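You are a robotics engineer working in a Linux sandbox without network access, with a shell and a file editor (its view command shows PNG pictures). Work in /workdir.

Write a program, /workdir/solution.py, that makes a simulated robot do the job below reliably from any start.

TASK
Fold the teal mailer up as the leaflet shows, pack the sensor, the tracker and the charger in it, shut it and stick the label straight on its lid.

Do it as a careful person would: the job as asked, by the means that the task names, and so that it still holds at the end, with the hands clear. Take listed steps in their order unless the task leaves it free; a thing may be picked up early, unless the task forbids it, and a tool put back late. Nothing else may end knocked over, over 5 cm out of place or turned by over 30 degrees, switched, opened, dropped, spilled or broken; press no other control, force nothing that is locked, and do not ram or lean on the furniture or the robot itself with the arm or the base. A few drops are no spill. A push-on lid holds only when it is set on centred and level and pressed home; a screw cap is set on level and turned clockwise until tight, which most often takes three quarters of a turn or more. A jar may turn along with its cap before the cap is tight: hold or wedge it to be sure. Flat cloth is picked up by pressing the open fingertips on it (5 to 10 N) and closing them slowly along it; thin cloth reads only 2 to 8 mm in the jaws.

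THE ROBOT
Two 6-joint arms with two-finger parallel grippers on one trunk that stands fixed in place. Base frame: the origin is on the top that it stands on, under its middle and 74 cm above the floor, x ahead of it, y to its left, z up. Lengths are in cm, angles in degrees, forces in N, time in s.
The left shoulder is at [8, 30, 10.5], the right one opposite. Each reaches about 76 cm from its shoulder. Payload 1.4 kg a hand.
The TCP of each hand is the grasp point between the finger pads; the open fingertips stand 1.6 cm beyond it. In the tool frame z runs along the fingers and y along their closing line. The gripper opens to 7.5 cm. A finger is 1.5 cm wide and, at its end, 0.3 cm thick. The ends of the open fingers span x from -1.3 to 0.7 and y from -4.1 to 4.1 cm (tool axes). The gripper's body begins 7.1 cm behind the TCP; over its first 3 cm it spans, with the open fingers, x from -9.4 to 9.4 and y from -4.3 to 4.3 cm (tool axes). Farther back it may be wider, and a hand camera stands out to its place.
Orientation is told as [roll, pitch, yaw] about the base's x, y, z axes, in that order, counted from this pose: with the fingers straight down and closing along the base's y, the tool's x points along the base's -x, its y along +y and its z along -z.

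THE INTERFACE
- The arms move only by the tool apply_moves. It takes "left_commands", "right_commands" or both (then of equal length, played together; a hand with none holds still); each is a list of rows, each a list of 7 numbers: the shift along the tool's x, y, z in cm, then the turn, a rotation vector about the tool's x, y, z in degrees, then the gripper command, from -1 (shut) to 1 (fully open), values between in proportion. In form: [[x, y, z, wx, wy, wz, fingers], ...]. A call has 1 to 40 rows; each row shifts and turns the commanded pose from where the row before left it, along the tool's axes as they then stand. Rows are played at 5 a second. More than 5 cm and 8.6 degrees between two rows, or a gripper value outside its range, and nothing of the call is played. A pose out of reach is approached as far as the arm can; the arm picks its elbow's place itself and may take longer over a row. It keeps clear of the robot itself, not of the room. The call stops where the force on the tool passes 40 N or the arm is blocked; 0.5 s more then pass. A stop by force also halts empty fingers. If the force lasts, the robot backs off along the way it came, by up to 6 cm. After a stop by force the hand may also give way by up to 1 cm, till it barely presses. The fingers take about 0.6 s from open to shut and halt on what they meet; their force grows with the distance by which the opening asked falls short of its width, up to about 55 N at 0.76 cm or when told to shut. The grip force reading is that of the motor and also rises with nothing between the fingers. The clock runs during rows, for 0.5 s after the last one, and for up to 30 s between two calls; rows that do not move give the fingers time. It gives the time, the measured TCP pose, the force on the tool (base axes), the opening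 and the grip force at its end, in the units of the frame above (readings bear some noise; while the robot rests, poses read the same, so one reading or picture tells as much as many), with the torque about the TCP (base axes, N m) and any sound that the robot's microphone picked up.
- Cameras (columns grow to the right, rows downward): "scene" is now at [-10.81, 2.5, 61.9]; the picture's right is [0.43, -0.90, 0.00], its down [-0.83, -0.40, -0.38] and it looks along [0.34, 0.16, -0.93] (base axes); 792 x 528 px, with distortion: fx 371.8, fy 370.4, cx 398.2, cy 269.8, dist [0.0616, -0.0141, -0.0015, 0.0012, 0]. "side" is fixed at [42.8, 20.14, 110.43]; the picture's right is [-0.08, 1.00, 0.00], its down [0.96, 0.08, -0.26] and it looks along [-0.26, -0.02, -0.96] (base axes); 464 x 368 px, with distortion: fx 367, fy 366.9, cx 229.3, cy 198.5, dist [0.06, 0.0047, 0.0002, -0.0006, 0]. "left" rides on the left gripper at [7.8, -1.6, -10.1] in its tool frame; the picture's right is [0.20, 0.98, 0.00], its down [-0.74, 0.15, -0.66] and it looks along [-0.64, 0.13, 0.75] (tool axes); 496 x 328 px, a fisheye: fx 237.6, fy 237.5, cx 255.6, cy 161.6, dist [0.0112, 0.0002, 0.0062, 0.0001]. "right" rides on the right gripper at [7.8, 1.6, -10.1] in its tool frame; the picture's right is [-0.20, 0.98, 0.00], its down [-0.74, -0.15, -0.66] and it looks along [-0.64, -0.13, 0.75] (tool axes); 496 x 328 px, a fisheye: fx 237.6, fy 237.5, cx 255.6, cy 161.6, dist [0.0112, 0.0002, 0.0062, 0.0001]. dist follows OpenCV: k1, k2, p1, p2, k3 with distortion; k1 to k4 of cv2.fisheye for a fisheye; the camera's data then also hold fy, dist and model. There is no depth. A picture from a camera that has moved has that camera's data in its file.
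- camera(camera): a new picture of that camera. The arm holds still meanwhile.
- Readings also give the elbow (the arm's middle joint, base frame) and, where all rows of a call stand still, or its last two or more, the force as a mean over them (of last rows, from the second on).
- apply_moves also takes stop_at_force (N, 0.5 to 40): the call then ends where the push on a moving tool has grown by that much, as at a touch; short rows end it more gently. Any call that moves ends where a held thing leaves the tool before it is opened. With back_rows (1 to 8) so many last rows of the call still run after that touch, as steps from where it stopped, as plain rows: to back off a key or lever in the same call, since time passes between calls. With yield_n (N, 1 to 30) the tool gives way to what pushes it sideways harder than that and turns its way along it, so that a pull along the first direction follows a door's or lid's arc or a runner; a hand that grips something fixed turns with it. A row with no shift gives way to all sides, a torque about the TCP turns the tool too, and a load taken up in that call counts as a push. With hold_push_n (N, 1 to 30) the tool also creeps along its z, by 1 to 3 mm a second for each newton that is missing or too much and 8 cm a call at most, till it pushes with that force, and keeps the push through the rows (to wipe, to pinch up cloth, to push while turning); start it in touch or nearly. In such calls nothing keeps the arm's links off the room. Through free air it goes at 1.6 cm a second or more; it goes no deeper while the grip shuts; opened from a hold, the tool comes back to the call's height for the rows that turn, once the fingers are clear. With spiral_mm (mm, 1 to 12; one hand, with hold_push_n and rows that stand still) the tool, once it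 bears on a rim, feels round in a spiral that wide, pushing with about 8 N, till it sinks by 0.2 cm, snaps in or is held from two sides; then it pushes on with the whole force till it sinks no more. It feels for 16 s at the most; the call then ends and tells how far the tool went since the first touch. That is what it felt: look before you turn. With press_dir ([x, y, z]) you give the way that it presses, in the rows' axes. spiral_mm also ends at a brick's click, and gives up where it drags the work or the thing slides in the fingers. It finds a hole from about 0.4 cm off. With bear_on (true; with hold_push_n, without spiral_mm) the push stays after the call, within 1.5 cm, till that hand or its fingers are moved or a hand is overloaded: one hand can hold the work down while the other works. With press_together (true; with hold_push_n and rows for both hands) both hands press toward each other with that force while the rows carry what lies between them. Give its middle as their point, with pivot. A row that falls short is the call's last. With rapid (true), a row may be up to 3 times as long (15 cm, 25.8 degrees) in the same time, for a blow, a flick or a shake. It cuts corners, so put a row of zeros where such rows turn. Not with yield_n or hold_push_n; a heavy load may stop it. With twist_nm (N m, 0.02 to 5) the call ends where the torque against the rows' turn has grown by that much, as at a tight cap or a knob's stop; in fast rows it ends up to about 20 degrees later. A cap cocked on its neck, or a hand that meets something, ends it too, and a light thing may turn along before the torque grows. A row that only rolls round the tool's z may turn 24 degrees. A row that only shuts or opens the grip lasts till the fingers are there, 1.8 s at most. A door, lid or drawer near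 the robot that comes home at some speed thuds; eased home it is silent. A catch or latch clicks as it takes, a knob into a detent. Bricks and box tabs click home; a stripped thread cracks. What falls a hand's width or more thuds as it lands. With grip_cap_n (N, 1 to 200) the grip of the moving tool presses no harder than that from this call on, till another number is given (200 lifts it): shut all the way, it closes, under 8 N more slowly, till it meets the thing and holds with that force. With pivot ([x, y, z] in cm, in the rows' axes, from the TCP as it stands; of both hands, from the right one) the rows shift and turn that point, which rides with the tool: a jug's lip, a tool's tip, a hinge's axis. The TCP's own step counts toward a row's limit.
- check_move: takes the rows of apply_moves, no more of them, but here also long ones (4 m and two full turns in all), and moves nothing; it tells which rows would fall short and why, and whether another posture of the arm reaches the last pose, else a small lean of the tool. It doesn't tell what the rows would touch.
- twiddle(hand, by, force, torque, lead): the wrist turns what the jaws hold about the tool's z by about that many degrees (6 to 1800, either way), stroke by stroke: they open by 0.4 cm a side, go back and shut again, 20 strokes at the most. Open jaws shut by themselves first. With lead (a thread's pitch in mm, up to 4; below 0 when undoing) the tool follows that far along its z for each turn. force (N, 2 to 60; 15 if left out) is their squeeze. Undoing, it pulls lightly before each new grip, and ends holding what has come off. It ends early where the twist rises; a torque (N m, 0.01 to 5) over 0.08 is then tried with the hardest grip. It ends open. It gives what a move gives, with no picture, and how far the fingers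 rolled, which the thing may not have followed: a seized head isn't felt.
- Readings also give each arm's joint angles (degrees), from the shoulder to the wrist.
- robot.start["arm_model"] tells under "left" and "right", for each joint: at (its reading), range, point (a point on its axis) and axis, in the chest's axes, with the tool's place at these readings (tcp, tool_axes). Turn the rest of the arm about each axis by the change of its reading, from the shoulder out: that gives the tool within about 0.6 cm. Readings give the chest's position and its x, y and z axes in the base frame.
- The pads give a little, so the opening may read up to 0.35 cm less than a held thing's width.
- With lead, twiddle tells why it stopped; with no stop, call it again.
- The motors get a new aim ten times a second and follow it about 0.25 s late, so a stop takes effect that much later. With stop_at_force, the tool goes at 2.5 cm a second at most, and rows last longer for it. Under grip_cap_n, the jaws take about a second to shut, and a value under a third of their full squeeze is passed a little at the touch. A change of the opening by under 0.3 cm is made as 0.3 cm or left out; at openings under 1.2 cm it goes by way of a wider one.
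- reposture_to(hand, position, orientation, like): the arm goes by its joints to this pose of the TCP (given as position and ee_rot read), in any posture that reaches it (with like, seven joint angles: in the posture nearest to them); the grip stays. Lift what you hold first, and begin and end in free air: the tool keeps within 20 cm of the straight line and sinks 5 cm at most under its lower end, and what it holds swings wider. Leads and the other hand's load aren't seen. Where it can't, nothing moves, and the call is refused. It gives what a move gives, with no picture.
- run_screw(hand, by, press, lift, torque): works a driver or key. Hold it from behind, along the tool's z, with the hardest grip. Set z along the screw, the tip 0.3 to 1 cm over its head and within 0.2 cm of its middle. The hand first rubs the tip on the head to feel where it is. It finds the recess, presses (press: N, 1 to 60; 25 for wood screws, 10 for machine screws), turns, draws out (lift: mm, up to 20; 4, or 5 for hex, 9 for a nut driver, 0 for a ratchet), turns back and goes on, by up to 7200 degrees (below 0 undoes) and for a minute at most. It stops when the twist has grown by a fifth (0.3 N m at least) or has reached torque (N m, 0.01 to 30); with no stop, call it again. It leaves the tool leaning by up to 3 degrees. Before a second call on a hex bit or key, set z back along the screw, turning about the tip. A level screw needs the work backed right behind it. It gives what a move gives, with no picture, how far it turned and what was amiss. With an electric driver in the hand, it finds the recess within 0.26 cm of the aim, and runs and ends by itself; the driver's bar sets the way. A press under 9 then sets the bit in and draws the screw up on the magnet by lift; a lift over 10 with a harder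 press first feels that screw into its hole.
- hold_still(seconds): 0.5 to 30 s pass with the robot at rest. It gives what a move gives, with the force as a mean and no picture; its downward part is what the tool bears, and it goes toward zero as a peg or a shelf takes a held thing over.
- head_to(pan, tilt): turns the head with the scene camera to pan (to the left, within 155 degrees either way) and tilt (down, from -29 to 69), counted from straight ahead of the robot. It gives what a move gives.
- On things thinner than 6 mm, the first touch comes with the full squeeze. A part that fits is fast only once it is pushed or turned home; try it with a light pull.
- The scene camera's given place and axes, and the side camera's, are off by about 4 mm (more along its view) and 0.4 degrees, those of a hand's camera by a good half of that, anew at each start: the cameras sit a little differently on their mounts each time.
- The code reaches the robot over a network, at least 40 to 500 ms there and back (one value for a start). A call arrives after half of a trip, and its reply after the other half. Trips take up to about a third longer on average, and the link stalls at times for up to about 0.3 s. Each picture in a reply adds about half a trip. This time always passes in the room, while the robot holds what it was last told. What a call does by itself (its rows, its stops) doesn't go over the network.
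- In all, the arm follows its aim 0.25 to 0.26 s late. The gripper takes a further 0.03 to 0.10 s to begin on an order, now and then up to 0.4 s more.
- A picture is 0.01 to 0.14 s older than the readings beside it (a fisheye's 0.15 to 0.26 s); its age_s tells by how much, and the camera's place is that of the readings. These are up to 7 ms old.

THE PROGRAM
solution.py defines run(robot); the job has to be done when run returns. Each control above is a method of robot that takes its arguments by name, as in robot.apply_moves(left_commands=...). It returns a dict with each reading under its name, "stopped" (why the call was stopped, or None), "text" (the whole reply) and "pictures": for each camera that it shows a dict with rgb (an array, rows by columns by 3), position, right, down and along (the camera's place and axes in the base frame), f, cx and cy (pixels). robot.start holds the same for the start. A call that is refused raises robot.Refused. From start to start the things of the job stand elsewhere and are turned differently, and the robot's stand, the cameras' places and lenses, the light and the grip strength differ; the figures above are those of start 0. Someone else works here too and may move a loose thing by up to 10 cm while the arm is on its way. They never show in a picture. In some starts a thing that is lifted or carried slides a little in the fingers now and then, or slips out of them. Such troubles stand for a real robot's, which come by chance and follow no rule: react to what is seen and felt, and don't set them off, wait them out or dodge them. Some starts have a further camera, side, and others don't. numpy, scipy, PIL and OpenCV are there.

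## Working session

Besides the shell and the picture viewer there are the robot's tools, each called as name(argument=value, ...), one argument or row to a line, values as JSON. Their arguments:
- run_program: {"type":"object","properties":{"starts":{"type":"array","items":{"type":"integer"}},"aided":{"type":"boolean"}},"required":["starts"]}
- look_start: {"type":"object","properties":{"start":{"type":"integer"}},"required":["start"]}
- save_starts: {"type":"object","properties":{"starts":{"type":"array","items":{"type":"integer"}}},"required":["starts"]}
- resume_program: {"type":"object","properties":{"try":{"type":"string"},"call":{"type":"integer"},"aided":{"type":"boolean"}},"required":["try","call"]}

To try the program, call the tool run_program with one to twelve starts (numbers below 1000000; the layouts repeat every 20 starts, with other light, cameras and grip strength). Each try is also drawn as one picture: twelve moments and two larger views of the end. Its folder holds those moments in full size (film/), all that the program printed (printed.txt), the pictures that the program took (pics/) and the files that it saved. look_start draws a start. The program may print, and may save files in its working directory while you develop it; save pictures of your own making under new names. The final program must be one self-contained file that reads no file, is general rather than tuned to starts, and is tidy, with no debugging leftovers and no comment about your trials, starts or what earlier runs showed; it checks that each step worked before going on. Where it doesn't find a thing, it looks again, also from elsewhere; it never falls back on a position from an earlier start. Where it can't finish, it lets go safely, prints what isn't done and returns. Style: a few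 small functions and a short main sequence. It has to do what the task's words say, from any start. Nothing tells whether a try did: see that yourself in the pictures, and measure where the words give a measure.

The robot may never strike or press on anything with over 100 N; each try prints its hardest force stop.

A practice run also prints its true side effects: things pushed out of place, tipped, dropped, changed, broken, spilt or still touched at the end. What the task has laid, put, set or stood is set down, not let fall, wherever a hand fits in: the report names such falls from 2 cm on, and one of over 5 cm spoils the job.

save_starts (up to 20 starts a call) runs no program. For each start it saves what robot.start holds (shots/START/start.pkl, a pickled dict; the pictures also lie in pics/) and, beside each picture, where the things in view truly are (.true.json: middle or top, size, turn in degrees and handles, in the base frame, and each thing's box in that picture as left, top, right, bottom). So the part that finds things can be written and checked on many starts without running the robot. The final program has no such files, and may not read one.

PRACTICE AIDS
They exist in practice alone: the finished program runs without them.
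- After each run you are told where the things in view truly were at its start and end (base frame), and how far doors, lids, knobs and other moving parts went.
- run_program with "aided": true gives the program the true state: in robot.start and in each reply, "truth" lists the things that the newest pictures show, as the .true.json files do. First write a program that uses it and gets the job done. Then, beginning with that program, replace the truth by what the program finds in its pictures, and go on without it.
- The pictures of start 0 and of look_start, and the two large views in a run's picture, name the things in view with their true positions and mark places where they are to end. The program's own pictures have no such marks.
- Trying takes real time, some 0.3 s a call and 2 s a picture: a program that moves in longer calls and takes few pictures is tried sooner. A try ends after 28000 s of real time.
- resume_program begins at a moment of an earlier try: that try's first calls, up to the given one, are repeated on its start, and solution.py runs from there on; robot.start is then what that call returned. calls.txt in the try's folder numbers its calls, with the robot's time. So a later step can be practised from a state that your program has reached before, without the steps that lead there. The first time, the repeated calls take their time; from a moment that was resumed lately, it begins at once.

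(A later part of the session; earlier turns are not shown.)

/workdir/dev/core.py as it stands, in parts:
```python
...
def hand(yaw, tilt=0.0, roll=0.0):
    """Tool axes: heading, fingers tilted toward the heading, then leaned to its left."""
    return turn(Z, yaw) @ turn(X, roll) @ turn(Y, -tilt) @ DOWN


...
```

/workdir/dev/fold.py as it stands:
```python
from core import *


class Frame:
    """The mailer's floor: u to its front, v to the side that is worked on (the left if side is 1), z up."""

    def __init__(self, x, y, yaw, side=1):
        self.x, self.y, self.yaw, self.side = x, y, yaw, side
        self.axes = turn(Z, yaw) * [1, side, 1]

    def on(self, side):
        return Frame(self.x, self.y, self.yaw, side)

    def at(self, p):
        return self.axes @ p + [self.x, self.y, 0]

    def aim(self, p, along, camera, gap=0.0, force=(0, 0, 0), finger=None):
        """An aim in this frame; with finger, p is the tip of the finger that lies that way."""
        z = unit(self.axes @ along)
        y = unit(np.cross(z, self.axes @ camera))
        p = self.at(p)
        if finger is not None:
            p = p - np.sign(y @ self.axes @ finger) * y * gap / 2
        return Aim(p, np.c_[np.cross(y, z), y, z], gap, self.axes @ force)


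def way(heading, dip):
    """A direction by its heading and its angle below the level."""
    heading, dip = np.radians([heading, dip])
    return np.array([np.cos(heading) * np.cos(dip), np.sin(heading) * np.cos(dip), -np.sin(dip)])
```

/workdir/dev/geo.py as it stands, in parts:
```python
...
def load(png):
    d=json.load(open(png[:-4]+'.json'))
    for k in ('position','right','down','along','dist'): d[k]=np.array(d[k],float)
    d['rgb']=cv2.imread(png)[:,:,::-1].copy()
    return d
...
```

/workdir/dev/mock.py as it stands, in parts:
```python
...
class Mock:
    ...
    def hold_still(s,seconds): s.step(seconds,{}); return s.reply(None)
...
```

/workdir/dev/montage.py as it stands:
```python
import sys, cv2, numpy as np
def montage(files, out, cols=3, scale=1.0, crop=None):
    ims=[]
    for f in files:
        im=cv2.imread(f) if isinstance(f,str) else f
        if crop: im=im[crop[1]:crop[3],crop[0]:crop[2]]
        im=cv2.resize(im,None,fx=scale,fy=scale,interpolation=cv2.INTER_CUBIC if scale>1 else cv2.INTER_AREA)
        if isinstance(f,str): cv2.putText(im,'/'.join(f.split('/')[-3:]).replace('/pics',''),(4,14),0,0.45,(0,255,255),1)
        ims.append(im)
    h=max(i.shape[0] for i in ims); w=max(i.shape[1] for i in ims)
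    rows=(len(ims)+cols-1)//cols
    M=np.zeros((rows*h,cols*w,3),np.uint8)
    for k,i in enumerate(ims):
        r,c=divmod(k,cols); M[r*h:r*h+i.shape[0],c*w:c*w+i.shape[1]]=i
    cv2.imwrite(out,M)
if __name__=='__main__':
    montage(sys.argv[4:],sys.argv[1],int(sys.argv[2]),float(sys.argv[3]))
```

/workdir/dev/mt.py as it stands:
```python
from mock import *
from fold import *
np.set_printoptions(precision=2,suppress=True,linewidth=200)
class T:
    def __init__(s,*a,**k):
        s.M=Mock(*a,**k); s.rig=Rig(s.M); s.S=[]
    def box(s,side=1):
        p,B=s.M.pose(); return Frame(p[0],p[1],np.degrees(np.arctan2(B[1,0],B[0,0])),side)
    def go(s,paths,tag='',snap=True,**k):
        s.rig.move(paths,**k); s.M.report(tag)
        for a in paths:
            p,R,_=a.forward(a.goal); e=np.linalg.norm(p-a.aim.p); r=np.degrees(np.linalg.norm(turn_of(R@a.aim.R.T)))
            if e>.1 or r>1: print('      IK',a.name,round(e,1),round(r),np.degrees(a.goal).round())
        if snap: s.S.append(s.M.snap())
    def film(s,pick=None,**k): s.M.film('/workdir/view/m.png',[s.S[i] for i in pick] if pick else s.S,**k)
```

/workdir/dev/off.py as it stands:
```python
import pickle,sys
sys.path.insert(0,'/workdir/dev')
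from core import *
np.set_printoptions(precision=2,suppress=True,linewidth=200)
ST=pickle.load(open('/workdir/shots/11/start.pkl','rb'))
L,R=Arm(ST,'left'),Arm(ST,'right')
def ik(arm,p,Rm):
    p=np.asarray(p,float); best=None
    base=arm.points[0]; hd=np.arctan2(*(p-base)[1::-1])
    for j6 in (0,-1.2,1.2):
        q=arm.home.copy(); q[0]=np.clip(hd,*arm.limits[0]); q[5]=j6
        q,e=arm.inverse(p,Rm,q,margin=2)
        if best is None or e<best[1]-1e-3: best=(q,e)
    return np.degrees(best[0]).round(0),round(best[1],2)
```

View /workdir/view/m.png

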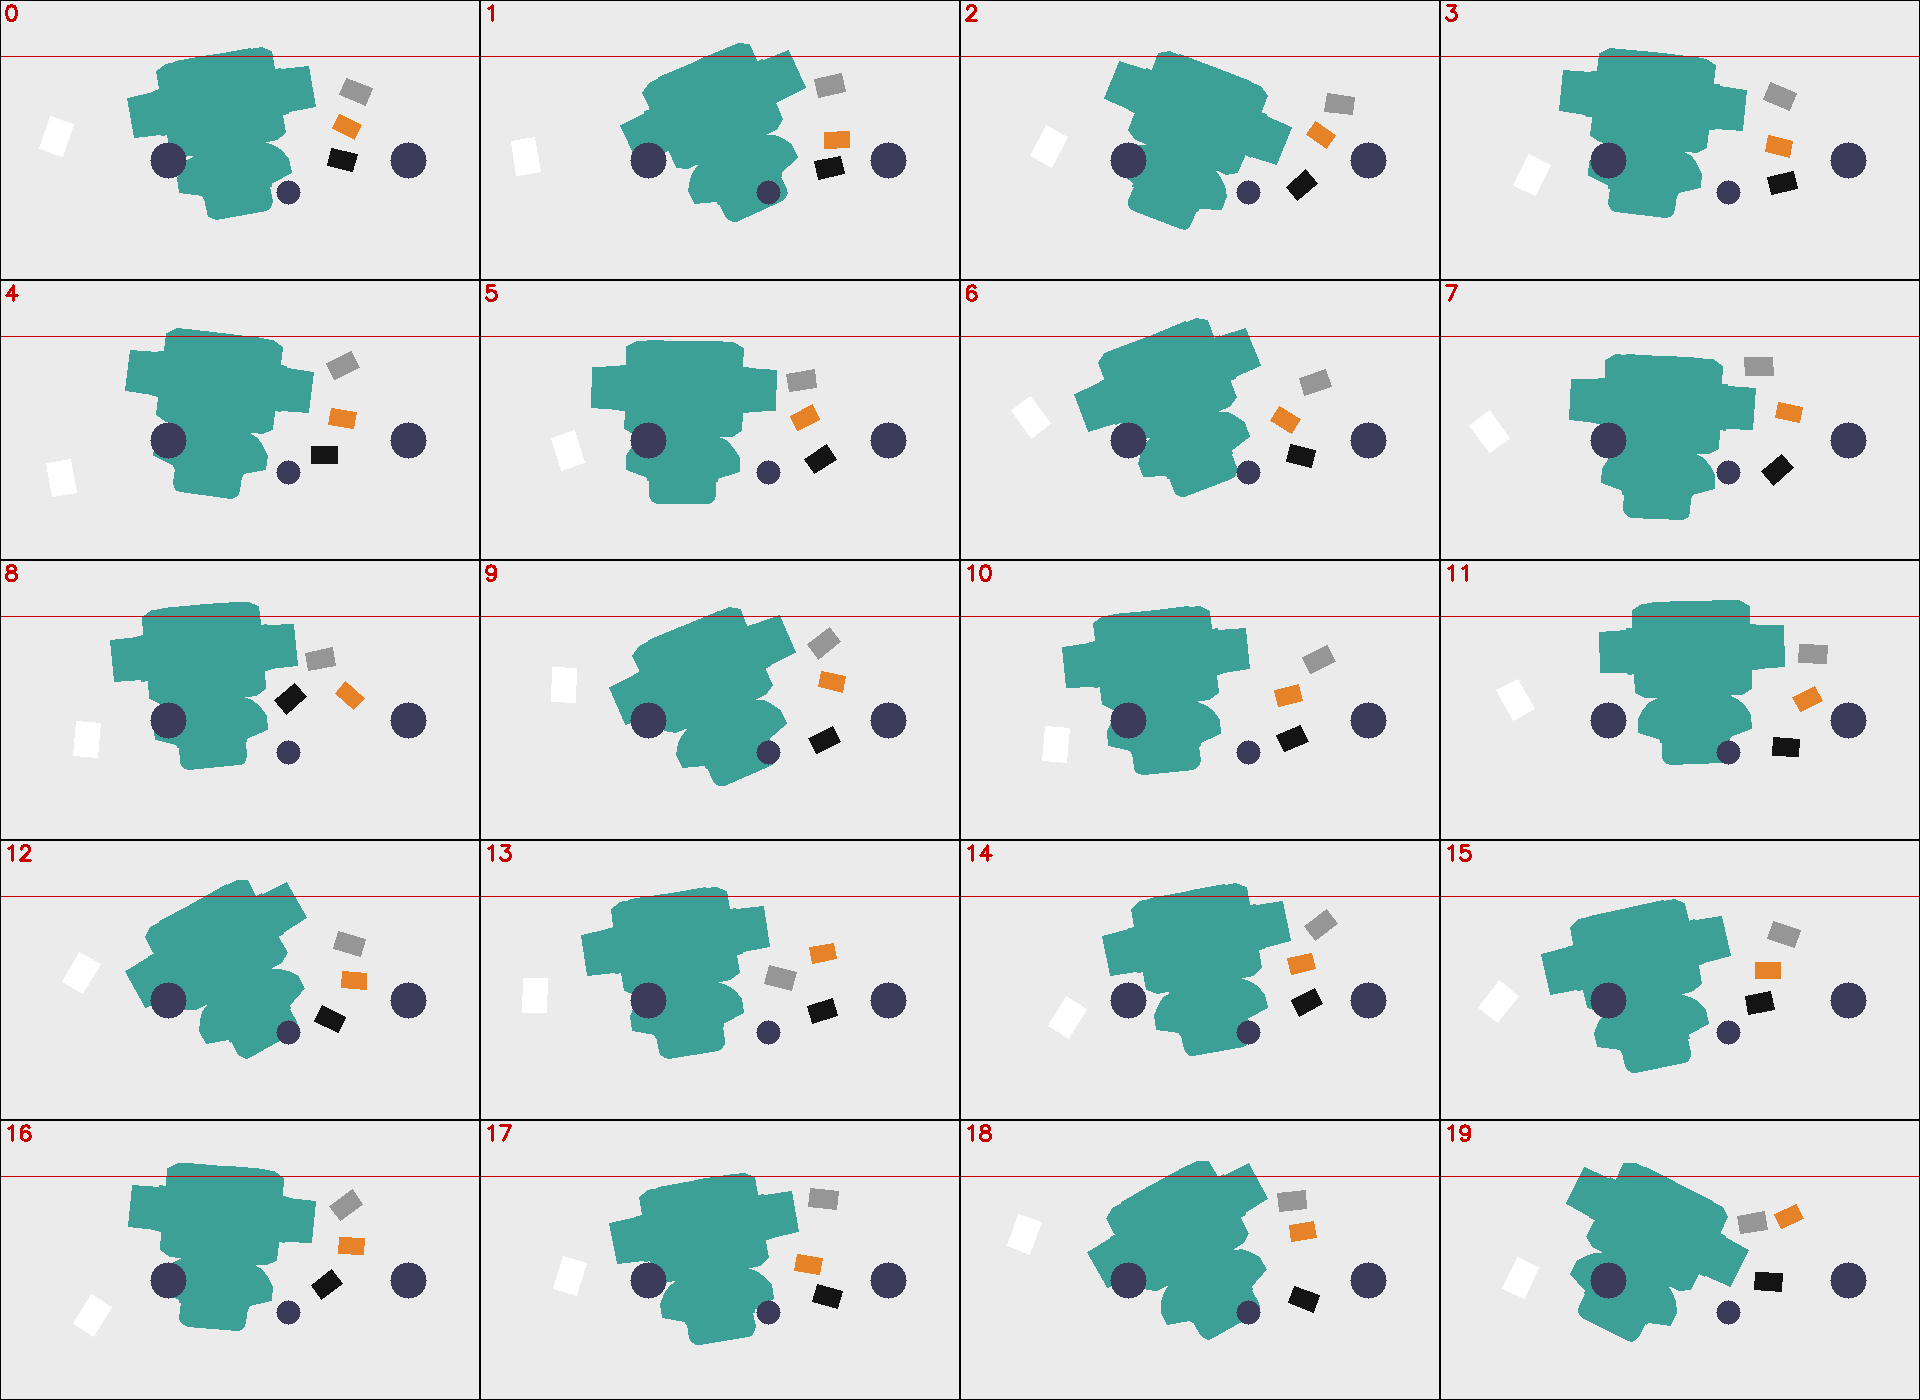

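```bash
cd /workdir/dev; cat > t4.py <<'E'
from mt import *
yaw,vh,vp,head,dip=map(float,sys.argv[1:6])
t=T(26.5,-1,yaw,angles={'front':90,'fear':-20}); rig=t.rig; L,R=rig.left,rig.right
b=t.box(-1)
def push(th,r,head,dip,f=0,v=vp,off=.5,roll=None):
    a=np.radians(th); r1=np.array([-np.cos(a),0,np.sin(a)]); n=np.array([np.sin(a),0,np.cos(a)])
    c=np.radians(min(th,90))
    return b.aim(np.array([-5.65,v,.15])+r*r1-off*n,way(-90+head,dip),[np.cos(c),0,-np.sin(c)],0,f*n)
h=b.aim((4.2,vh,.3),way(90,78)+.1*X,-Y,4.2)
t.go({R:[h.but(by=(0,0,10)),h.but(by=2*Z)],L:[push(0,10,15,18,v=20,off=-5),push(0,10,15,18,v=17,off=4)]},'near')
t.go({R:[h,h.but(force=-20*Z)]},'hold',speed=8,snap=False)
t.go({L:[push(0,9,15,18,off=4.5)]},'in',speed=8)
t.go({L:[push(0,8.5,15,18,1),push(15,8,15,18,1),push(30,7.7,17,18,1.5)]},'30',speed=8)
t.go({L:[push(45,7.3,20,20,1.5),push(60,6.8,22,23,2),push(75,6.2,25,28,2.5)]},'75',speed=8)
t.go({L:[push(90,5.6,head,34,3),push(105,5.2,head,dip-8,4),push(120,5.2,head,dip-4,5,off=.3)]},'120',speed=8)
t.go({L:[push(135,5.2,head,dip,8,off=.2),push(148,5.2,head,dip,15,off=.2)]},'150',speed=4)
t.M.hold_still(8)
t.go({L:[push(a,5.2,head,d,f) for a,d,f in((130,dip,3),(105,dip,1),(90,dip,0))]+[push(90,5.2,head,dip,0,off=4)]},'back',speed=8)
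t.go({L:[push(90,5.2,head,dip,v=14,off=7).but(by=5*Z)]},'rel',speed=8)
if len(sys.argv)>6: t.film(views=((75,20),),centre=(30,2,7),scale=7)
E
python3 t4.py 195 -3 6.5 38 45 1
```

```text
  4.6 near box 26.5 -1.0 0.3 rpy -1 0 -165 | front 90 back -3 lid -4 fear+ -20 fear- -20 |
  5.8 hold box 26.5 -1.0 0.2 rpy -0 0 -165 | front 91 lid -4 fear+ -20 fear- -20 | R.finger/floor:30 R.finger/front:0
  7.8 in box 26.7 -1.1 0.2 rpy -0 0 -167 | front 91 lid -19 fear+ -20 fear- -20 wing- 30 | R.finger/floor:40 R.finger/front:0 L.rail/wing-:11 L.finger/wing-:5 L.cam/table:1
 10.2 30 box 26.9 -1.3 0.2 rpy -0 0 -168 | front 91 back 24 lid 12 fear+ -20 fear- -20 wing- 27 | L.rail/wing-:7 L.finger/wing-:6 R.finger/front:0 R.finger/floor:32 L.finger/lid:2
 12.6 75 box 27.7 -1.7 0.2 rpy -0 0 -173 | front 92 back 88 lid -6 fear+ -20 fear- -20 wing- 13 | L.rail/wing-:17 L.finger/lid:8 L.finger/wing-:5 R.finger/floor:32 R.finger/front:0
 14.4 120 box 27.0 -2.9 0.1 rpy -0 0 -167 | front 93 back 124 lid -45 tuck -16 fear+ -20 fear- -20 wing- 56 | L.rail/wing-:49 L.finger/lid:28 R.finger/front:0 R.finger/floor:43 L.finger/wing-:20 R.w2/tuck:20 L.finger/bear-:3 L.rail/lid:18
 15.8 150 box 26.5 -3.7 0.2 rpy -0 0 -163 | front 95 back 140 lid -60 tuck -49 fear+ -20 bear+ -12 fear- -20 bear- -3 wing- 47 | L.rail/lid:18 L.finger/lid:9 L.finger/wing-:4 R.w2/tuck:14 R.finger/front:3 R.finger/floor:133 L.rail/tuck:26 L.finger/bear-:20 R.finger/lid:10
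 26.0 back box 24.8 -6.1 0.2 rpy -0 0 -151 | front 108 back 95 lid -37 tuck -21 fear+ -20 fear- -20 wing- 31 | L.rail/lid:54 L.rail/tuck:52 L.finger/bear-:21 L.finger/wing-:4 R.w2/tuck:8 R.finger/front:5 R.finger/floor:150 R.finger/lid:41 R.rail/lid:3 L.rail/wing-:9 R.w2/lid:7
 27.8 rel box 24.9 -6.1 0.2 rpy -0 0 -151 | front 107 back 80 lid -50 tuck -25 fear+ -20 fear- -20 wing- 31 | L.rail/tuck:1 R.finger/front:2 R.finger/floor:64 L.finger/tuck:2
```

View /workdir/view/m.png

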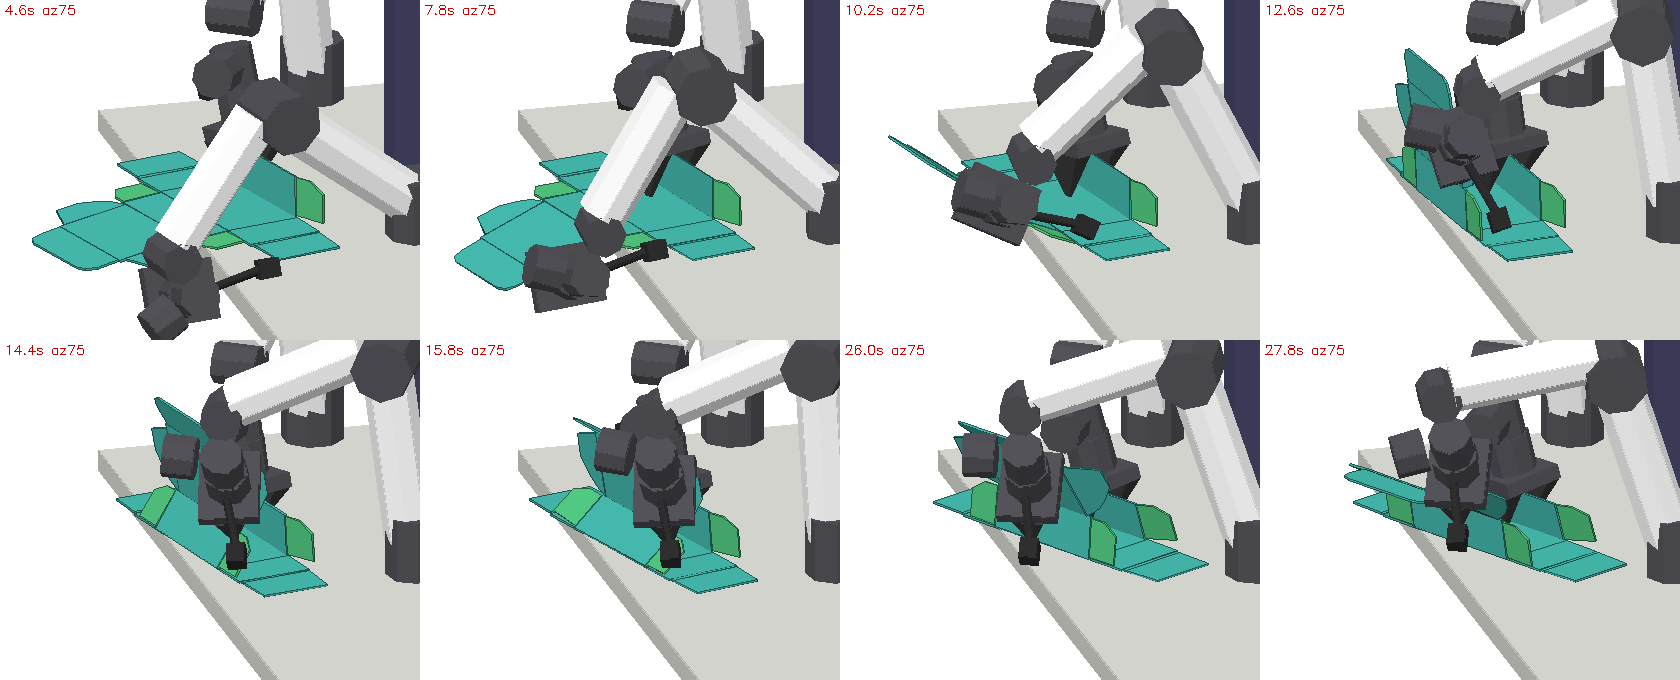

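```bash
cd /workdir/dev; cat > t4.py <<'E'
from mt import *
yaw,vh,vp,lean,dip=map(float,sys.argv[1:6])
t=T(26.5,-1,yaw,angles={'front':90,'fear':-20}); rig=t.rig; L,R=rig.left,rig.right
b=t.box(-1)
def push(th,r,v,beta,dip,lean,f=0,off=.5,down=0):
    a,be,d,l=np.radians([th,beta,dip,lean]); r1=np.array([-np.cos(a),0,np.sin(a)]); n=np.array([np.sin(a),0,np.cos(a)])
    r2=np.array([-np.cos(be),0,np.sin(be)]); n2=np.array([np.sin(be),0,np.cos(be)])
    return b.aim(np.array([-5.65,v,.15])+r*r1-off*n,np.cos(l)*(-np.cos(d)*Y-np.sin(d)*r2)+np.sin(l)*n2,np.sin(d)*Y-np.cos(d)*r2,0,f*n-down*r1)
h=b.aim((2.7,vh,.3),way(90,78)+.06*X,-Y,7)
t.go({R:[h.but(by=(0,0,10)),h.but(by=2*Z)],L:[push(0,10,20,0,15,-15,off=-5),push(0,10,17,0,15,-15,off=3.5)]},'near',snap=False)
t.go({R:[h,h.but(force=-15*Z)]},'hold',speed=8,snap=False)
t.go({L:[push(0,9,7.5,0,15,-15,off=3.5)]},'in',speed=8)
t.go({L:[push(0,8.8,7.5,0,15,-15,1),push(15,8.4,7.5,15,17,-8,1),push(30,8,7.2,30,20,0,1.5)]},'30',speed=8)
t.go({L:[push(45,7.3,7,45,25,10,1.5),push(60,6.5,6,60,30,20,2),push(75,5.6,5,75,35,28,2.5),push(88,5.2,vp,85,dip,lean-3,3)]},'88',speed=8)
t.go({L:[push(45,5.2,vp,75,dip,lean-3,0,off=1.5)]},'off',speed=8,snap=False)
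g=b.aim((5.65,vh,3.2),way(90,60),-Y,2)
t.go({R:[h,h.but(by=1.5*Z),g,g.but(gap=0)]},'pinch',speed=8,rest=2)
t.go({L:[push(75,5.2,vp,85,dip,lean,2),push(90,5.2,vp,90,dip,lean,3),push(105,5.2,vp,90,dip,lean,4,down=1),push(120,5.2,vp,90,dip,lean,5,off=.3,down=1)],R:[g.but(gap=0,force=b.axes@[-f,0,-1]) for f in (2,3,3,3)]},'120',speed=8)
t.go({L:[push(135,5.2,vp,90,dip,lean,8,off=.2,down=2),push(148,5.2,vp,90,dip,lean,15,off=.2,down=4)]},'150',speed=4)
t.M.hold_still(8)
t.go({L:[push(a,5.2,vp,90,dip,lean,f) for a,f in((130,3),(105,1),(90,0))]+[push(90,5.2,vp,90,dip,lean,0,off=4)],R:g.but(gap=0)},'back',speed=8)
t.go({L:[push(90,5.2,17,90,dip,lean,off=7).but(by=5*Z)]},'rel',speed=8)
if len(sys.argv)>6: t.film(views=((75,20),),centre=(30,2,7),scale=7)
E
python3 t4.py 195 -2 4 36 40 1
```

```text
  4.6 near box 26.5 -1.0 0.3 rpy -1 0 -165 | front 90 back -3 lid -4 fear+ -20 fear- -20 | L.cam/table:2
  5.8 hold box 26.5 -1.0 0.2 rpy -0 0 -165 | front 90 lid -4 fear+ -20 fear- -20 | L.cam/table:1 R.finger/floor:23
  7.6 in box 26.5 -1.0 0.2 rpy -0 0 -165 | front 90 lid -11 fear+ -20 fear- -20 wing- 26 | R.finger/floor:27 L.finger/wing-:7 L.cam/table:26 L.rail/wing-:10
  9.8 30 box 26.6 -1.1 0.2 rpy -0 0 -166 | front 90 back 27 lid 8 fear+ -20 fear- -20 wing- 16 | L.rail/wing-:8 L.finger/wing-:5 R.finger/floor:24
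 12.4 88 box 27.1 -2.4 0.2 rpy -0 -0 -173 | front 94 back 97 lid -12 fear+ -20 fear- -20 wing- 5 | L.rail/wing-:33 L.finger/wing-:26 R.finger/floor:48 L.finger/lid:46 R.finger/front:6 L.finger/back:8 R.w2/tuck:1
 13.6 off box 27.1 -2.4 0.2 rpy -0 -0 -173 | front 94 back 59 lid 8 fear+ -20 fear- -20 wing- 5 | L.finger/back:7 R.w2/tuck:0 R.finger/front:5 R.finger/floor:23 L.rail/wing-:1 L.rail/lid:1
 15.8 pinch box 26.9 -1.8 0.4 rpy -0 1 -164 | front 91 back 56 lid 6 fear+ -20 fear- -20 wing- 5 | L.rail/lid:5 R.finger/front:95 R.finger/floor:20
 17.6 120 box 25.5 -2.6 1.0 rpy -0 8 -163 | front 99 back 83 lid -2 fear+ -20 fear- -20 wing- 5 | R.finger/front:92 L.rail/lid:5 L.finger/back:33 R.w2/tuck:0
 19.0 150 box 25.2 -3.2 0.9 rpy -0 7 -163 | front 101 back 83 lid 7 tuck -4 fear+ -20 fear- -20 wing- 5 | R.finger/front:116 L.finger/back:52 R.w2/tuck:3 L.rail/lid:7 L.finger/table:40 L.rail/wing-:10
 29.2 back box 27.3 -1.8 0.8 rpy -0 6 -164 | front 94 back 63 lid 10 fear+ -20 fear- -20 wing- 5 | L.rail/lid:12 R.w2/tuck:4 R.finger/front:131 L.finger/table:41 L.finger/back:59 L.rail/back:15 L.rail/bear-:17 L.rail/outer-:43 R.w2/lid:0
 31.6 rel box 27.2 -1.9 0.2 rpy -0 0 -165 | front 89 back 43 lid -4 fear+ -20 fear- -20 wing- 5 | R.finger/front:111 L.rail/lid:3 L.rail/tuck:3 L.rail/wing-:2 L.finger/wing-:5
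      IK left 0.1 12 [  0.  19.  94.  86.  40. -96.]
```

View /workdir/view/m.png

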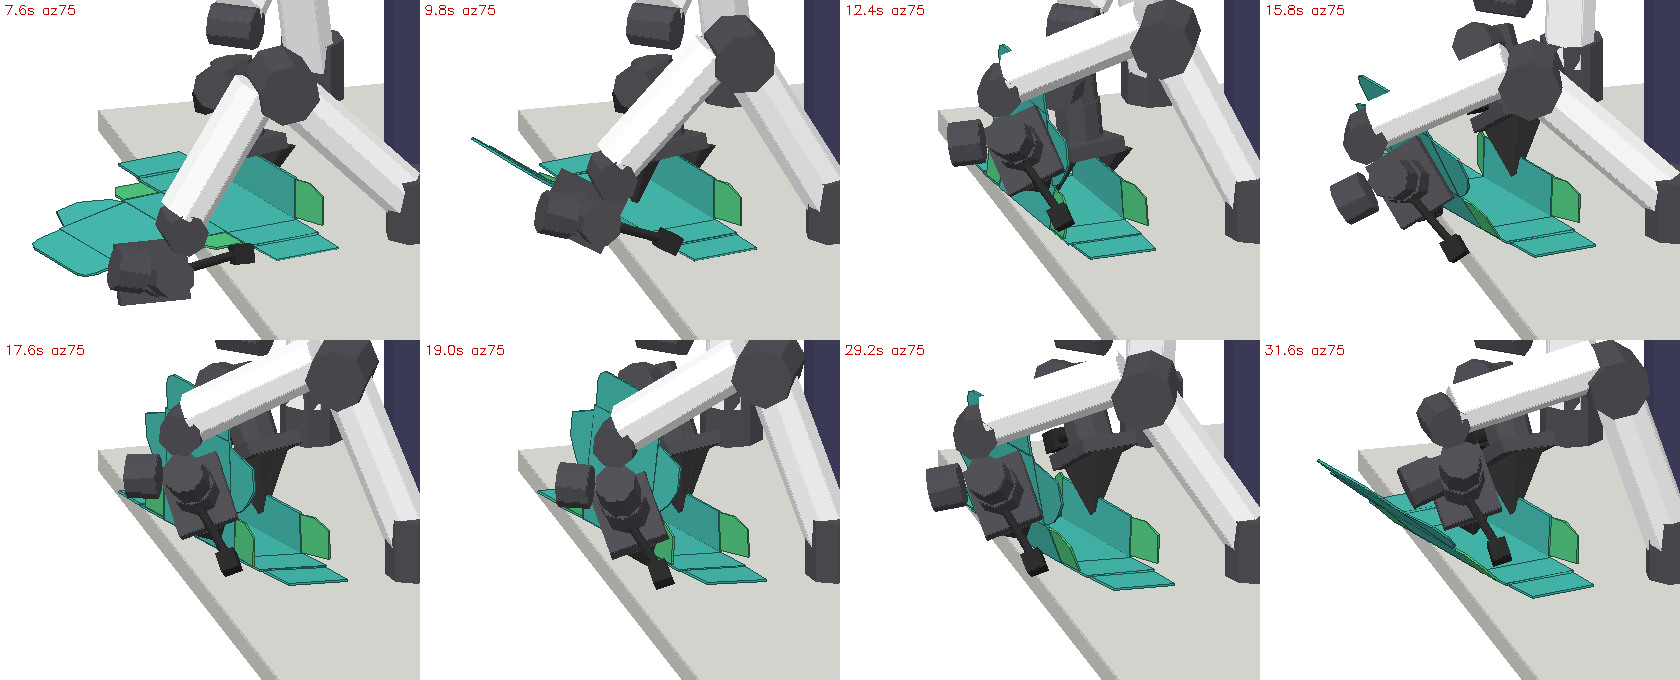

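```bash
cd /workdir/dev; cat > t4.py <<'E'
from mt import *
yaw,vh,vp,lean,dip=map(float,sys.argv[1:6])
t=T(27,-1,yaw,angles={'front':90,'fear':-20}); rig=t.rig; L,R=rig.left,rig.right
b=t.box(-1)
def push(th,r,v,beta,dip,lean,f=0,off=.5,down=0):
    a,be,d,l=np.radians([th,beta,dip,lean]); r1=np.array([-np.cos(a),0,np.sin(a)]); n=np.array([np.sin(a),0,np.cos(a)])
    r2=np.array([-np.cos(be),0,np.sin(be)]); n2=np.array([np.sin(be),0,np.cos(be)])
    return b.aim(np.array([-5.65,v,.15])+r*r1-off*n,np.cos(l)*(-np.cos(d)*Y-np.sin(d)*r2)+np.sin(l)*n2,np.sin(d)*Y-np.cos(d)*r2,0,f*n-down*r1)
h=b.aim((2.8,vh,.3),way(90,80)-.08*X,-Y)
t.go({R:[h.but(by=(0,0,10)),h.but(by=2*Z)],L:[push(0,11,20,0,22,-12,off=-5),push(0,11,17,0,22,-12,off=2.5)]},'near',snap=False)
t.go({R:[h,h.but(force=-20*Z)]},'hold',speed=8,snap=False)
t.go({L:[push(0,10,10,0,22,-12,off=2.5)]},'in',speed=8)
t.go({L:[push(0,9.5,9,0,22,-12,1),push(15,9,8,15,22,0,1),push(30,8,7,30,24,12,1.5)]},'30',speed=8)
t.go({L:[push(45,7,6.5,45,28,22,1.5),push(60,6,vp,60,32,lean-6,2),push(75,5.4,vp,75,36,lean-2,2.5),push(90,5.2,vp,90,dip,lean,3)]},'90',speed=8)
t.go({L:[push(105,5.2,vp,90,dip,lean,4,down=1),push(120,5.2,vp,90,dip,lean,5,off=.3,down=1)]},'120',speed=8)
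t.go({L:[push(135,5.2,vp,90,dip,lean,8,off=.2,down=2),push(146,5.2,vp,90,dip,lean,14,off=.2,down=3)]},'150',speed=4)
t.M.hold_still(8)
t.go({L:[push(a,5.2,vp,90,dip,lean,f) for a,f in((130,3),(105,1),(90,0))]+[push(90,5.2,vp,90,dip,lean,0,off=4)]},'back',speed=8)
t.go({L:[push(90,5.2,17,90,dip,10,off=7).but(by=2*Z)]},'rel',speed=8)
if len(sys.argv)>6: t.film(views=((75,20),),centre=(30,2,7),scale=7)
E
python3 t4.py 195 3 5.5 38 38 1
```

```text
  4.4 near box 27.0 -1.0 0.3 rpy -1 -0 -165 | front 90 back -4 lid -4 fear+ -20 fear- -20 |
      IK left 0.0 2 [-10.  63.  80.  86.  21. -52.]
  5.8 hold box 27.0 -1.0 0.2 rpy 0 0 -165 | front 90 lid -4 fear+ -20 fear- -20 | R.finger/floor:18
  7.4 in box 27.0 -1.0 0.2 rpy -0 0 -165 | front 90 fear+ -20 fear- -20 wing- 5 | R.finger/floor:31 L.finger/wing-:2
  9.6 30 box 26.8 -1.2 0.2 rpy -0 0 -166 | front 90 back 25 lid 8 fear+ -20 fear- -20 wing- 8 | L.finger/wing-:2 R.finger/floor:29 L.rail/wing-:15 L.finger/lid:4
      IK left 0.0 4 [  6.  53.  86.  86.   5. -73.]
 12.2 90 box 25.6 -2.6 0.2 rpy 0 0 -172 | front 90 back 83 fear+ -20 fear- -20 | L.rail/wing-:38 L.finger/lid:13 R.finger/floor:88 L.finger/wing-:7 L.finger/back:6
 13.2 120 box 25.6 -2.6 0.2 rpy 0 0 -172 | front 90 back 111 lid -18 tuck -3 fear+ -20 fear- -20 | R.finger/floor:21 L.finger/back:6 L.finger/lid:1 R.w2/tuck:2
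 14.6 150 box 25.6 -2.6 0.2 rpy 0 -0 -172 | front 90 back 136 lid -58 tuck 5 fear+ -20 bear+ -4 fear- -20 bear- -4 | L.finger/back:25 R.w2/tuck:2 R.finger/floor:21 R.rail/lid:14 L.rail/tuck:3
 24.8 back box 25.0 -2.8 0.2 rpy 0 0 -169 | front 90 back 86 lid -27 fear+ -20 fear- -20 | L.rail/tuck:13 L.finger/back:81 R.rail/lid:56 R.finger/floor:139 R.w2/tuck:0 L.rail/lid:1
 27.0 rel box 25.0 -2.8 0.1 rpy 0 -0 -169 | front 90 back 75 lid -37 fear+ -20 fear- -20 | L.rail/tuck:1 R.finger/floor:49 L.finger/wing-:1
```

View /workdir/view/m.png

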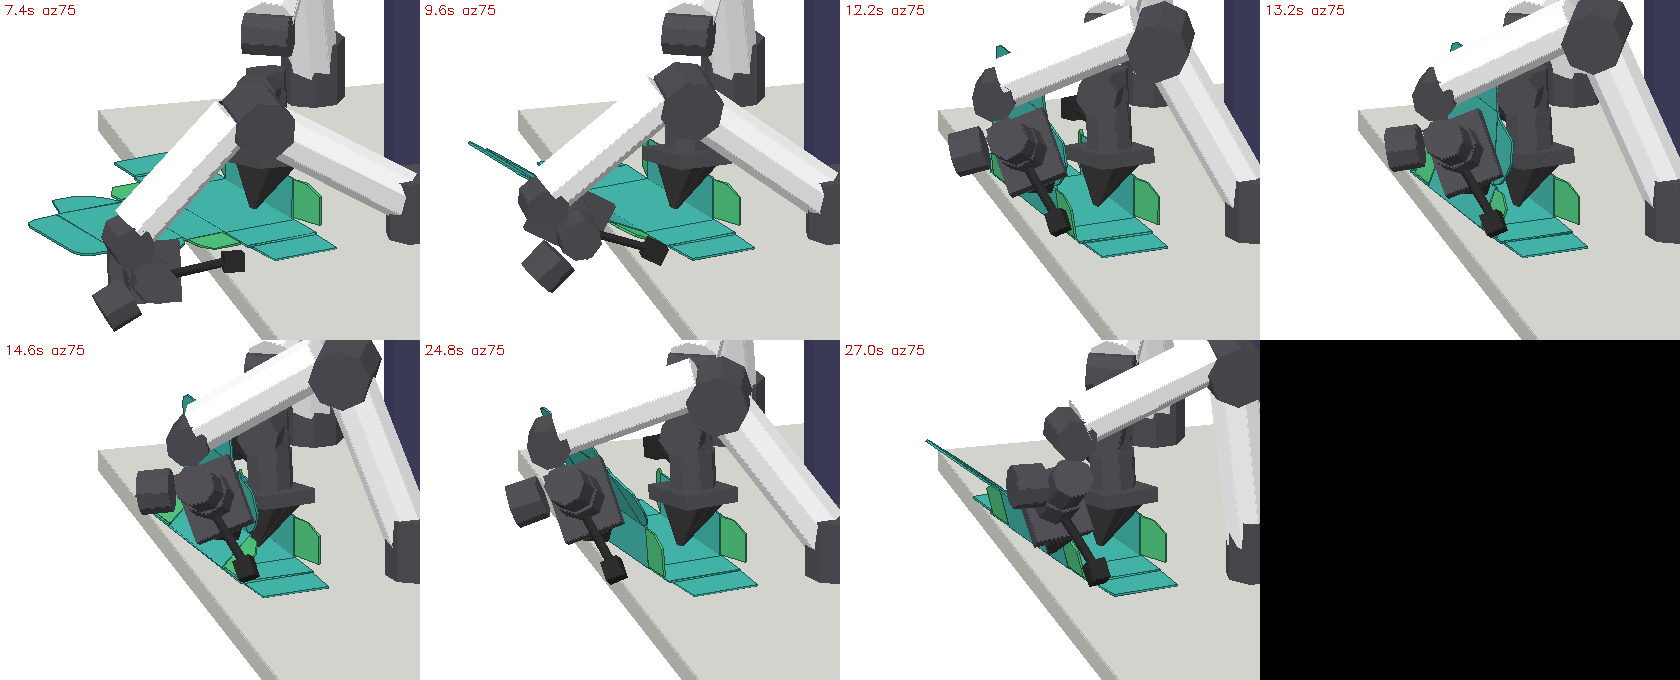

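```bash
cd /workdir
tail -45 runs/008_start11/solution.py; cat runs/008_start11/printed.txt | cut -c1-200 | head -20; python3 dev/montage.py view/m.png 5 0.75 $(ls runs/008_start11/pics/*_{left,right}.png | sort | head -20); python3 -c "
import pickle; s=pickle.load(open('shots/11/start.pkl','rb')); print([k for k in s]); print({k:(v if k!='rgb' else v.shape) for k,v in s['pictures']['left'].items()})"
```

```text
        for h,v in T.items():
            p,R,g=v[min(k,len(v)-1)]
            rows[h+'_commands']+=b.rows(h,np.array(p,float),R,g,n); b.cmd[h]=(np.array(p,float),R); b.g[h]=g
    N=len(next(iter(rows.values())))
    for a in range(0,N,40):
        b.r=b.robot.apply_moves(**{k:v[a:a+40] for k,v in rows.items()},**kw)
    for h in T: b.show(h)
def servo(b,h,goal,n=1,gain=0.8,lim=5.0,quiet=False):
    p,R,g=goal
    if not hasattr(b,'off'): b.off={k:(np.zeros(3),np.zeros(3)) for k in b.cmd}
    for i in range(n):
        op,ow=b.off[h]
        pc,Rc=p+op,Rot.from_rotvec(ow).as_matrix()@R
        m=max(1,int(np.ceil(np.linalg.norm(pc-b.cmd[h][0])/3)),int(np.ceil(np.degrees(Rot.from_matrix(b.cmd[h][1].T@Rc).magnitude())/8)))
        b.r=b.robot.apply_moves(**{h+'_commands':b.rows(h,pc,Rc,g,m)+[[0]*6+[g]]}); b.cmd[h]=(pc,Rc)
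        pm,Rm=b.meas(h); e=p-pm; w=Rot.from_matrix(R@Rm.T).as_rotvec()
        op=op+gain*e; op*=min(1,lim/np.linalg.norm(op)); ow=ow+gain*w; ow*=min(1,0.3/np.linalg.norm(ow))
        b.off[h]=(op,ow)
    if not quiet: print(b.r['clock'],h[0],'goal',p,'err',-e,np.degrees(-w).round(1),'off',pc-p,'F',b.r[h+'_ft_force'],b.r['stopped'] or '')
def angles(b,c='scene',only=None):
    b.pic(c)
    print('   T',{t['name'][12:] or 'box':t.get('now',(t.get('centre'),t.get('yaw'),t.get('tilt'))) for t in b.truth if t['name'].startswith('teal') and 'inside' not in t['name'] and abs(t.get('now',9))>0.5})
def run(robot):
    b=Bot(robot); L=[]; P=[]
    robot.head_to(pan=0,tilt=69)
    rng=np.random.default_rng(1)
    def log(tag):
        for h in ('left','right'):
            L.append((tag,h,b.r['clock'],b.cmd[h],{k[len(h)+1:]:v for k,v in b.r.items() if k.startswith(h+'_')},b.r['stopped'],[k for k in b.r if 'reach' in k and k.startswith(h)]))
    b.show=lambda h:None
    def still(n): 
        b.r=robot.apply_moves(left_commands=[[0]*6+[b.g['left']]]*n,right_commands=[[0]*6+[b.g['right']]]*n)
    for i in range(8):
        T={}
        for h,s in (('left',-1),('right',1)):
            p=np.array([25,9-s*11,9.])+rng.uniform(-1,1,3)*[4,2,3]
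            R=rot([0,1,0],rng.uniform(-15,15))@ori([0,-rng.uniform(5,35),s*rng.uniform(70,105)])
            T[h]=(p,R,-1)
        b.go(**T); log('move'); still(3); log('still')
        P.append({h:(b.pic(h),b.r[h+'_joint angles'],b.meas(h)) for h in T})
    b.go(left=([27,19,5],ori([0,-20,-90]),1),right=([26,0,5],ori([0,-20,90]),1)); log('move')
    for z in (3,2,1,0,-1,-2,-1,0,1,2,3,4):
        b.go(left=([27,19,z],ori([0,-20,-90]),1),right=([26,0,z],ori([0,-20,90]),1)); log('press'); still(3); log('pressstill')
        if z in (2,-2): P.append({h:(b.pic(h),b.r[h+'_joint angles'],b.meas(h)) for h in T})
    pickle.dump((L,P,robot.start['arm_model'],b.pic('scene')),open('log.pkl','wb'))
['stopped', 'text', 'clock', 'left_position', 'left_ee_rot', 'left_ft_force', 'left_torque', 'left_gripper_width', 'left_gripper_force', 'left_joint angles', 'left_elbow', 'right_position', 'right_ee_rot', 'right_ft_force', 'right_torque', 'right_gripper_width', 'right_gripper_force', 'right_joint angles', 'right_elbow', 'chest position', 'chest axes', 'head pan, tilt', 'pictures', 'arm_model']
{'position': array([31.94, 27.88, 22.11]), 'right': array([-0.2066,  0.9784, -0.01  ]), 'down': array([0.7517, 0.1652, 0.6385]), 'along': array([ 0.6264,  0.1244, -0.7695]), 'f': 237.6, 'cx': 255.6, 'cy': 161.6, 'fy': 237.5, 'dist': array([0.0112, 0.0002, 0.0062, 0.0001]), 'model': 'fisheye', 'age_s': 0.225, 'rgb': (328, 496, 3)}
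```

View /workdir/view/m.png

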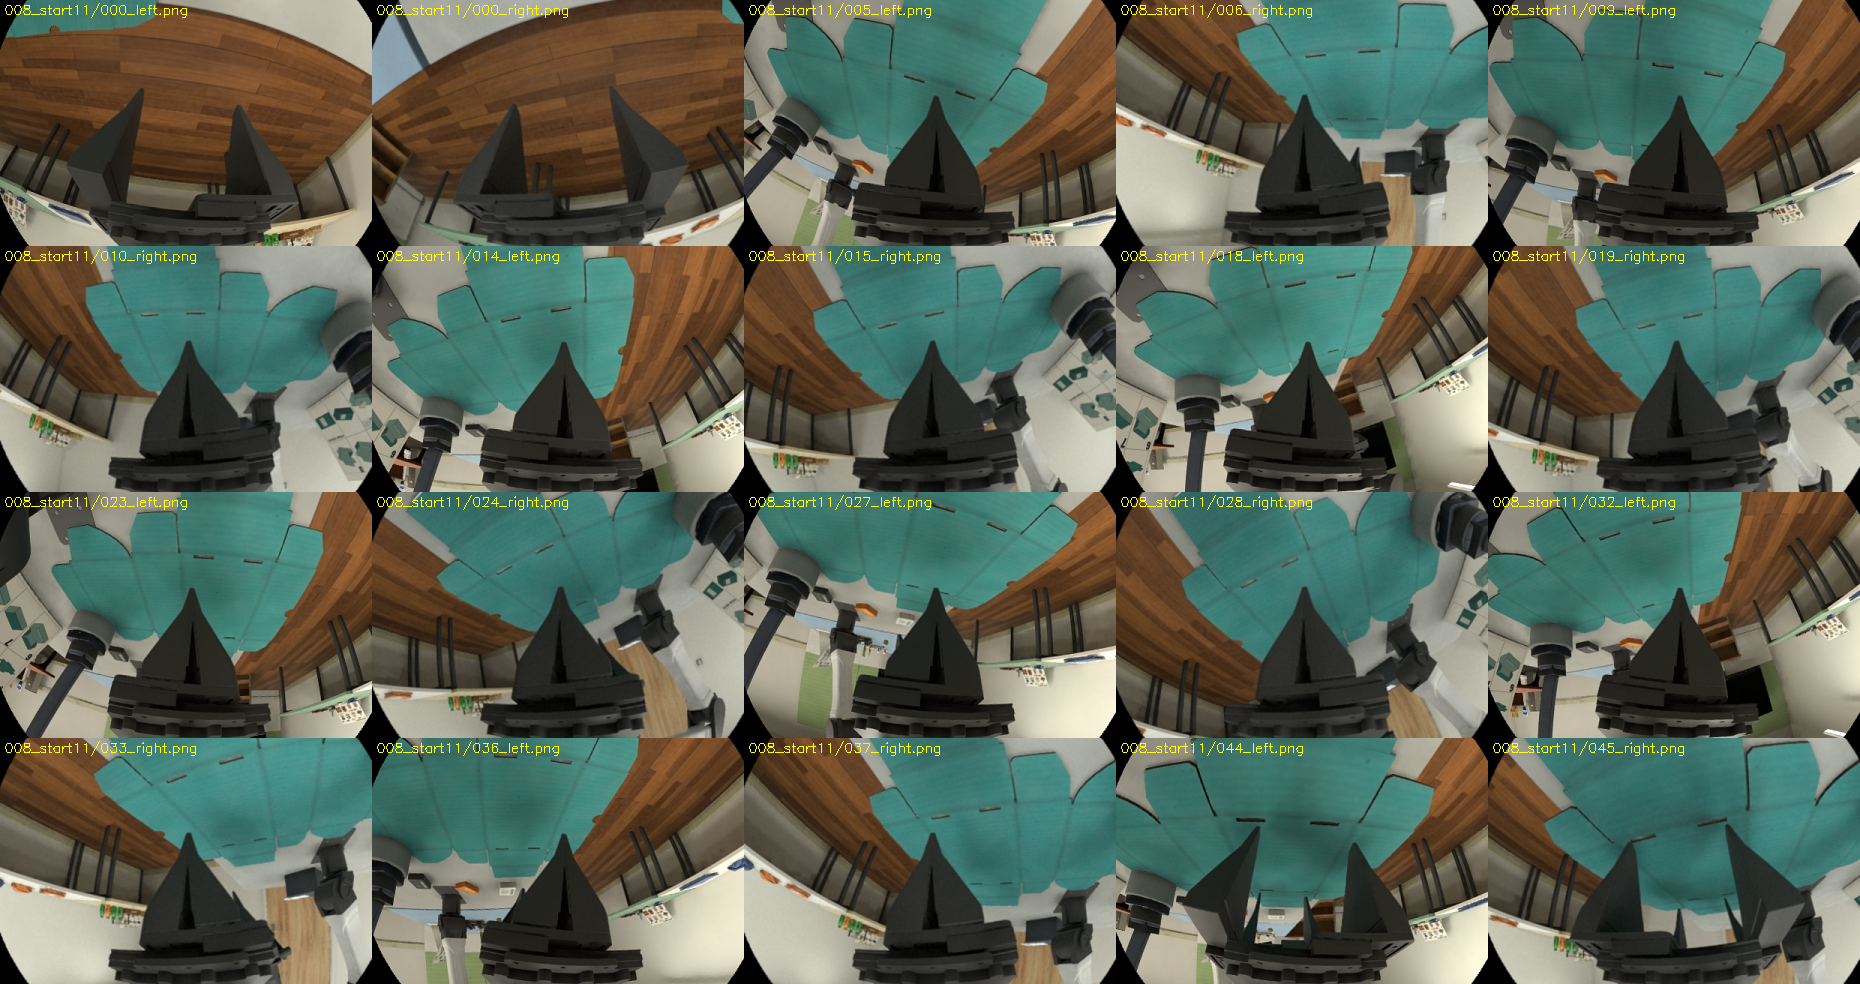

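```bash
cd /workdir/dev; cat > t6.py <<'E'
from off import *
V={'left':[((25,20,11),(-90,25,0)),((35,17,9),(-105,35,-20)),((33,24,16),(-50,25,10)),((24,14,8),(-60,10,20)),((38,14,14),(-120,20,0)),((27,17,13),(-130,30,-10))],
   'right':[((25,2,11),(90,25,0)),((34,0,9),(105,35,20)),((30,6,15),(60,25,-10)),((21,-3,8),(75,15,-20)),((37,-4,14),(125,25,0)),((26,0,13),(120,35,10))]}
for a in (L,R):
    for p,h in V[a.name]:
        H=hand(*h); print(a.name,p,h,ik(a,p,H),'cam',(p+H@[7.8,0,-11.7]).round(),(H@[-.64,0,.75]).round(2))
for p,h in (((30,30,22),(-20,45,0)),((22,40,22),(30,45,0)),((34,28,20),(-10,40,0)),((36,30,15),(0,15,0))): print(p,h,ik(L,p,hand(*h)))
E
python3 t6.py
```

```text
left (25, 20, 11) (-90, 25, 0) (array([ 18., -18., 120.,  71.,  66., -70.]), np.float64(0.0)) cam [25. 32. 18.] [ 0.   -0.9  -0.41]
left (35, 17, 9) (-105, 35, -20) (array([ 12.,  22.,  86.,  86.,  56., -89.]), np.float64(1.71)) cam [40. 29. 14.] [-0.33 -0.9  -0.23]
left (33, 24, 16) (-50, 25, 10) (array([ 13., -16., 109.,  61.,  83., -38.]), np.float64(0.0)) cam [24. 32. 23.] [ 0.63 -0.64 -0.4 ]
left (24, 14, 8) (-60, 10, 20) (array([ 57., -10., 122.,  56., 109.,  -7.]), np.float64(0.0)) cam [16. 21. 18.] [ 0.57 -0.55 -0.59]
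left (38, 14, 14) (-120, 20, 0) (array([ 23.,  18.,  75.,  86.,  70., -96.]), np.float64(0.68)) cam [44. 24. 22.] [-0.43 -0.74 -0.49]
left (27, 17, 13) (-130, 30, -10) (array([  23.,   -2.,  102.,   86.,   66., -103.]), np.float64(3.02)) cam [36. 26. 19.] [-0.64 -0.68 -0.32]
right (25, 2, 11) (90, 25, 0) (array([ 56.,   9.,  96.,  54.,  76., -31.]), np.float64(0.0)) cam [ 25. -10.  18.] [ 0.    0.9  -0.41]
right (34, 0, 9) (105, 35, 20) (array([ 35.,  40.,  60.,  86.,  51., -66.]), np.float64(0.0)) cam [ 39. -12.  14.] [-0.33  0.9  -0.23]
right (30, 6, 15) (60, 25, -10) (array([61., 21., 73., 61., 99., -4.]), np.float64(0.0)) cam [23. -4. 22.] [ 0.51  0.74 -0.4 ]
right (21, -3, 8) (75, 15, -20) (array([ 73.,   1., 113.,  50., 109.,  -8.]), np.float64(0.0)) cam [ 15. -12.  17.] [ 0.39  0.74 -0.53]
right (37, -4, 14) (125, 25, 0) (array([ 35.,  28.,  63.,  86.,  65., -89.]), np.float64(0.86)) cam [ 44. -14.  21.] [-0.51  0.73 -0.41]
right (26, 0, 13) (120, 35, 10) (array([ 44.,  21.,  78.,  81.,  54., -72.]), np.float64(0.0)) cam [ 33. -11.  18.] [-0.51  0.81 -0.24]
(30, 30, 22) (-20, 45, 0) (array([-13., -33., 111.,  62.,  67., -25.]), np.float64(0.0))
(22, 40, 22) (30, 45, 0) (array([-34., -46., 115.,  66.,  87.,  -3.]), np.float64(0.0))
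(34, 28, 20) (-10, 40, 0) (array([  2., -25., 110.,  55.,  85.,  -7.]), np.float64(0.0))
(36, 30, 15) (0, 15, 0) (array([-0.,  1., 94., 70., 90., -0.]), np.float64(0.0))
```

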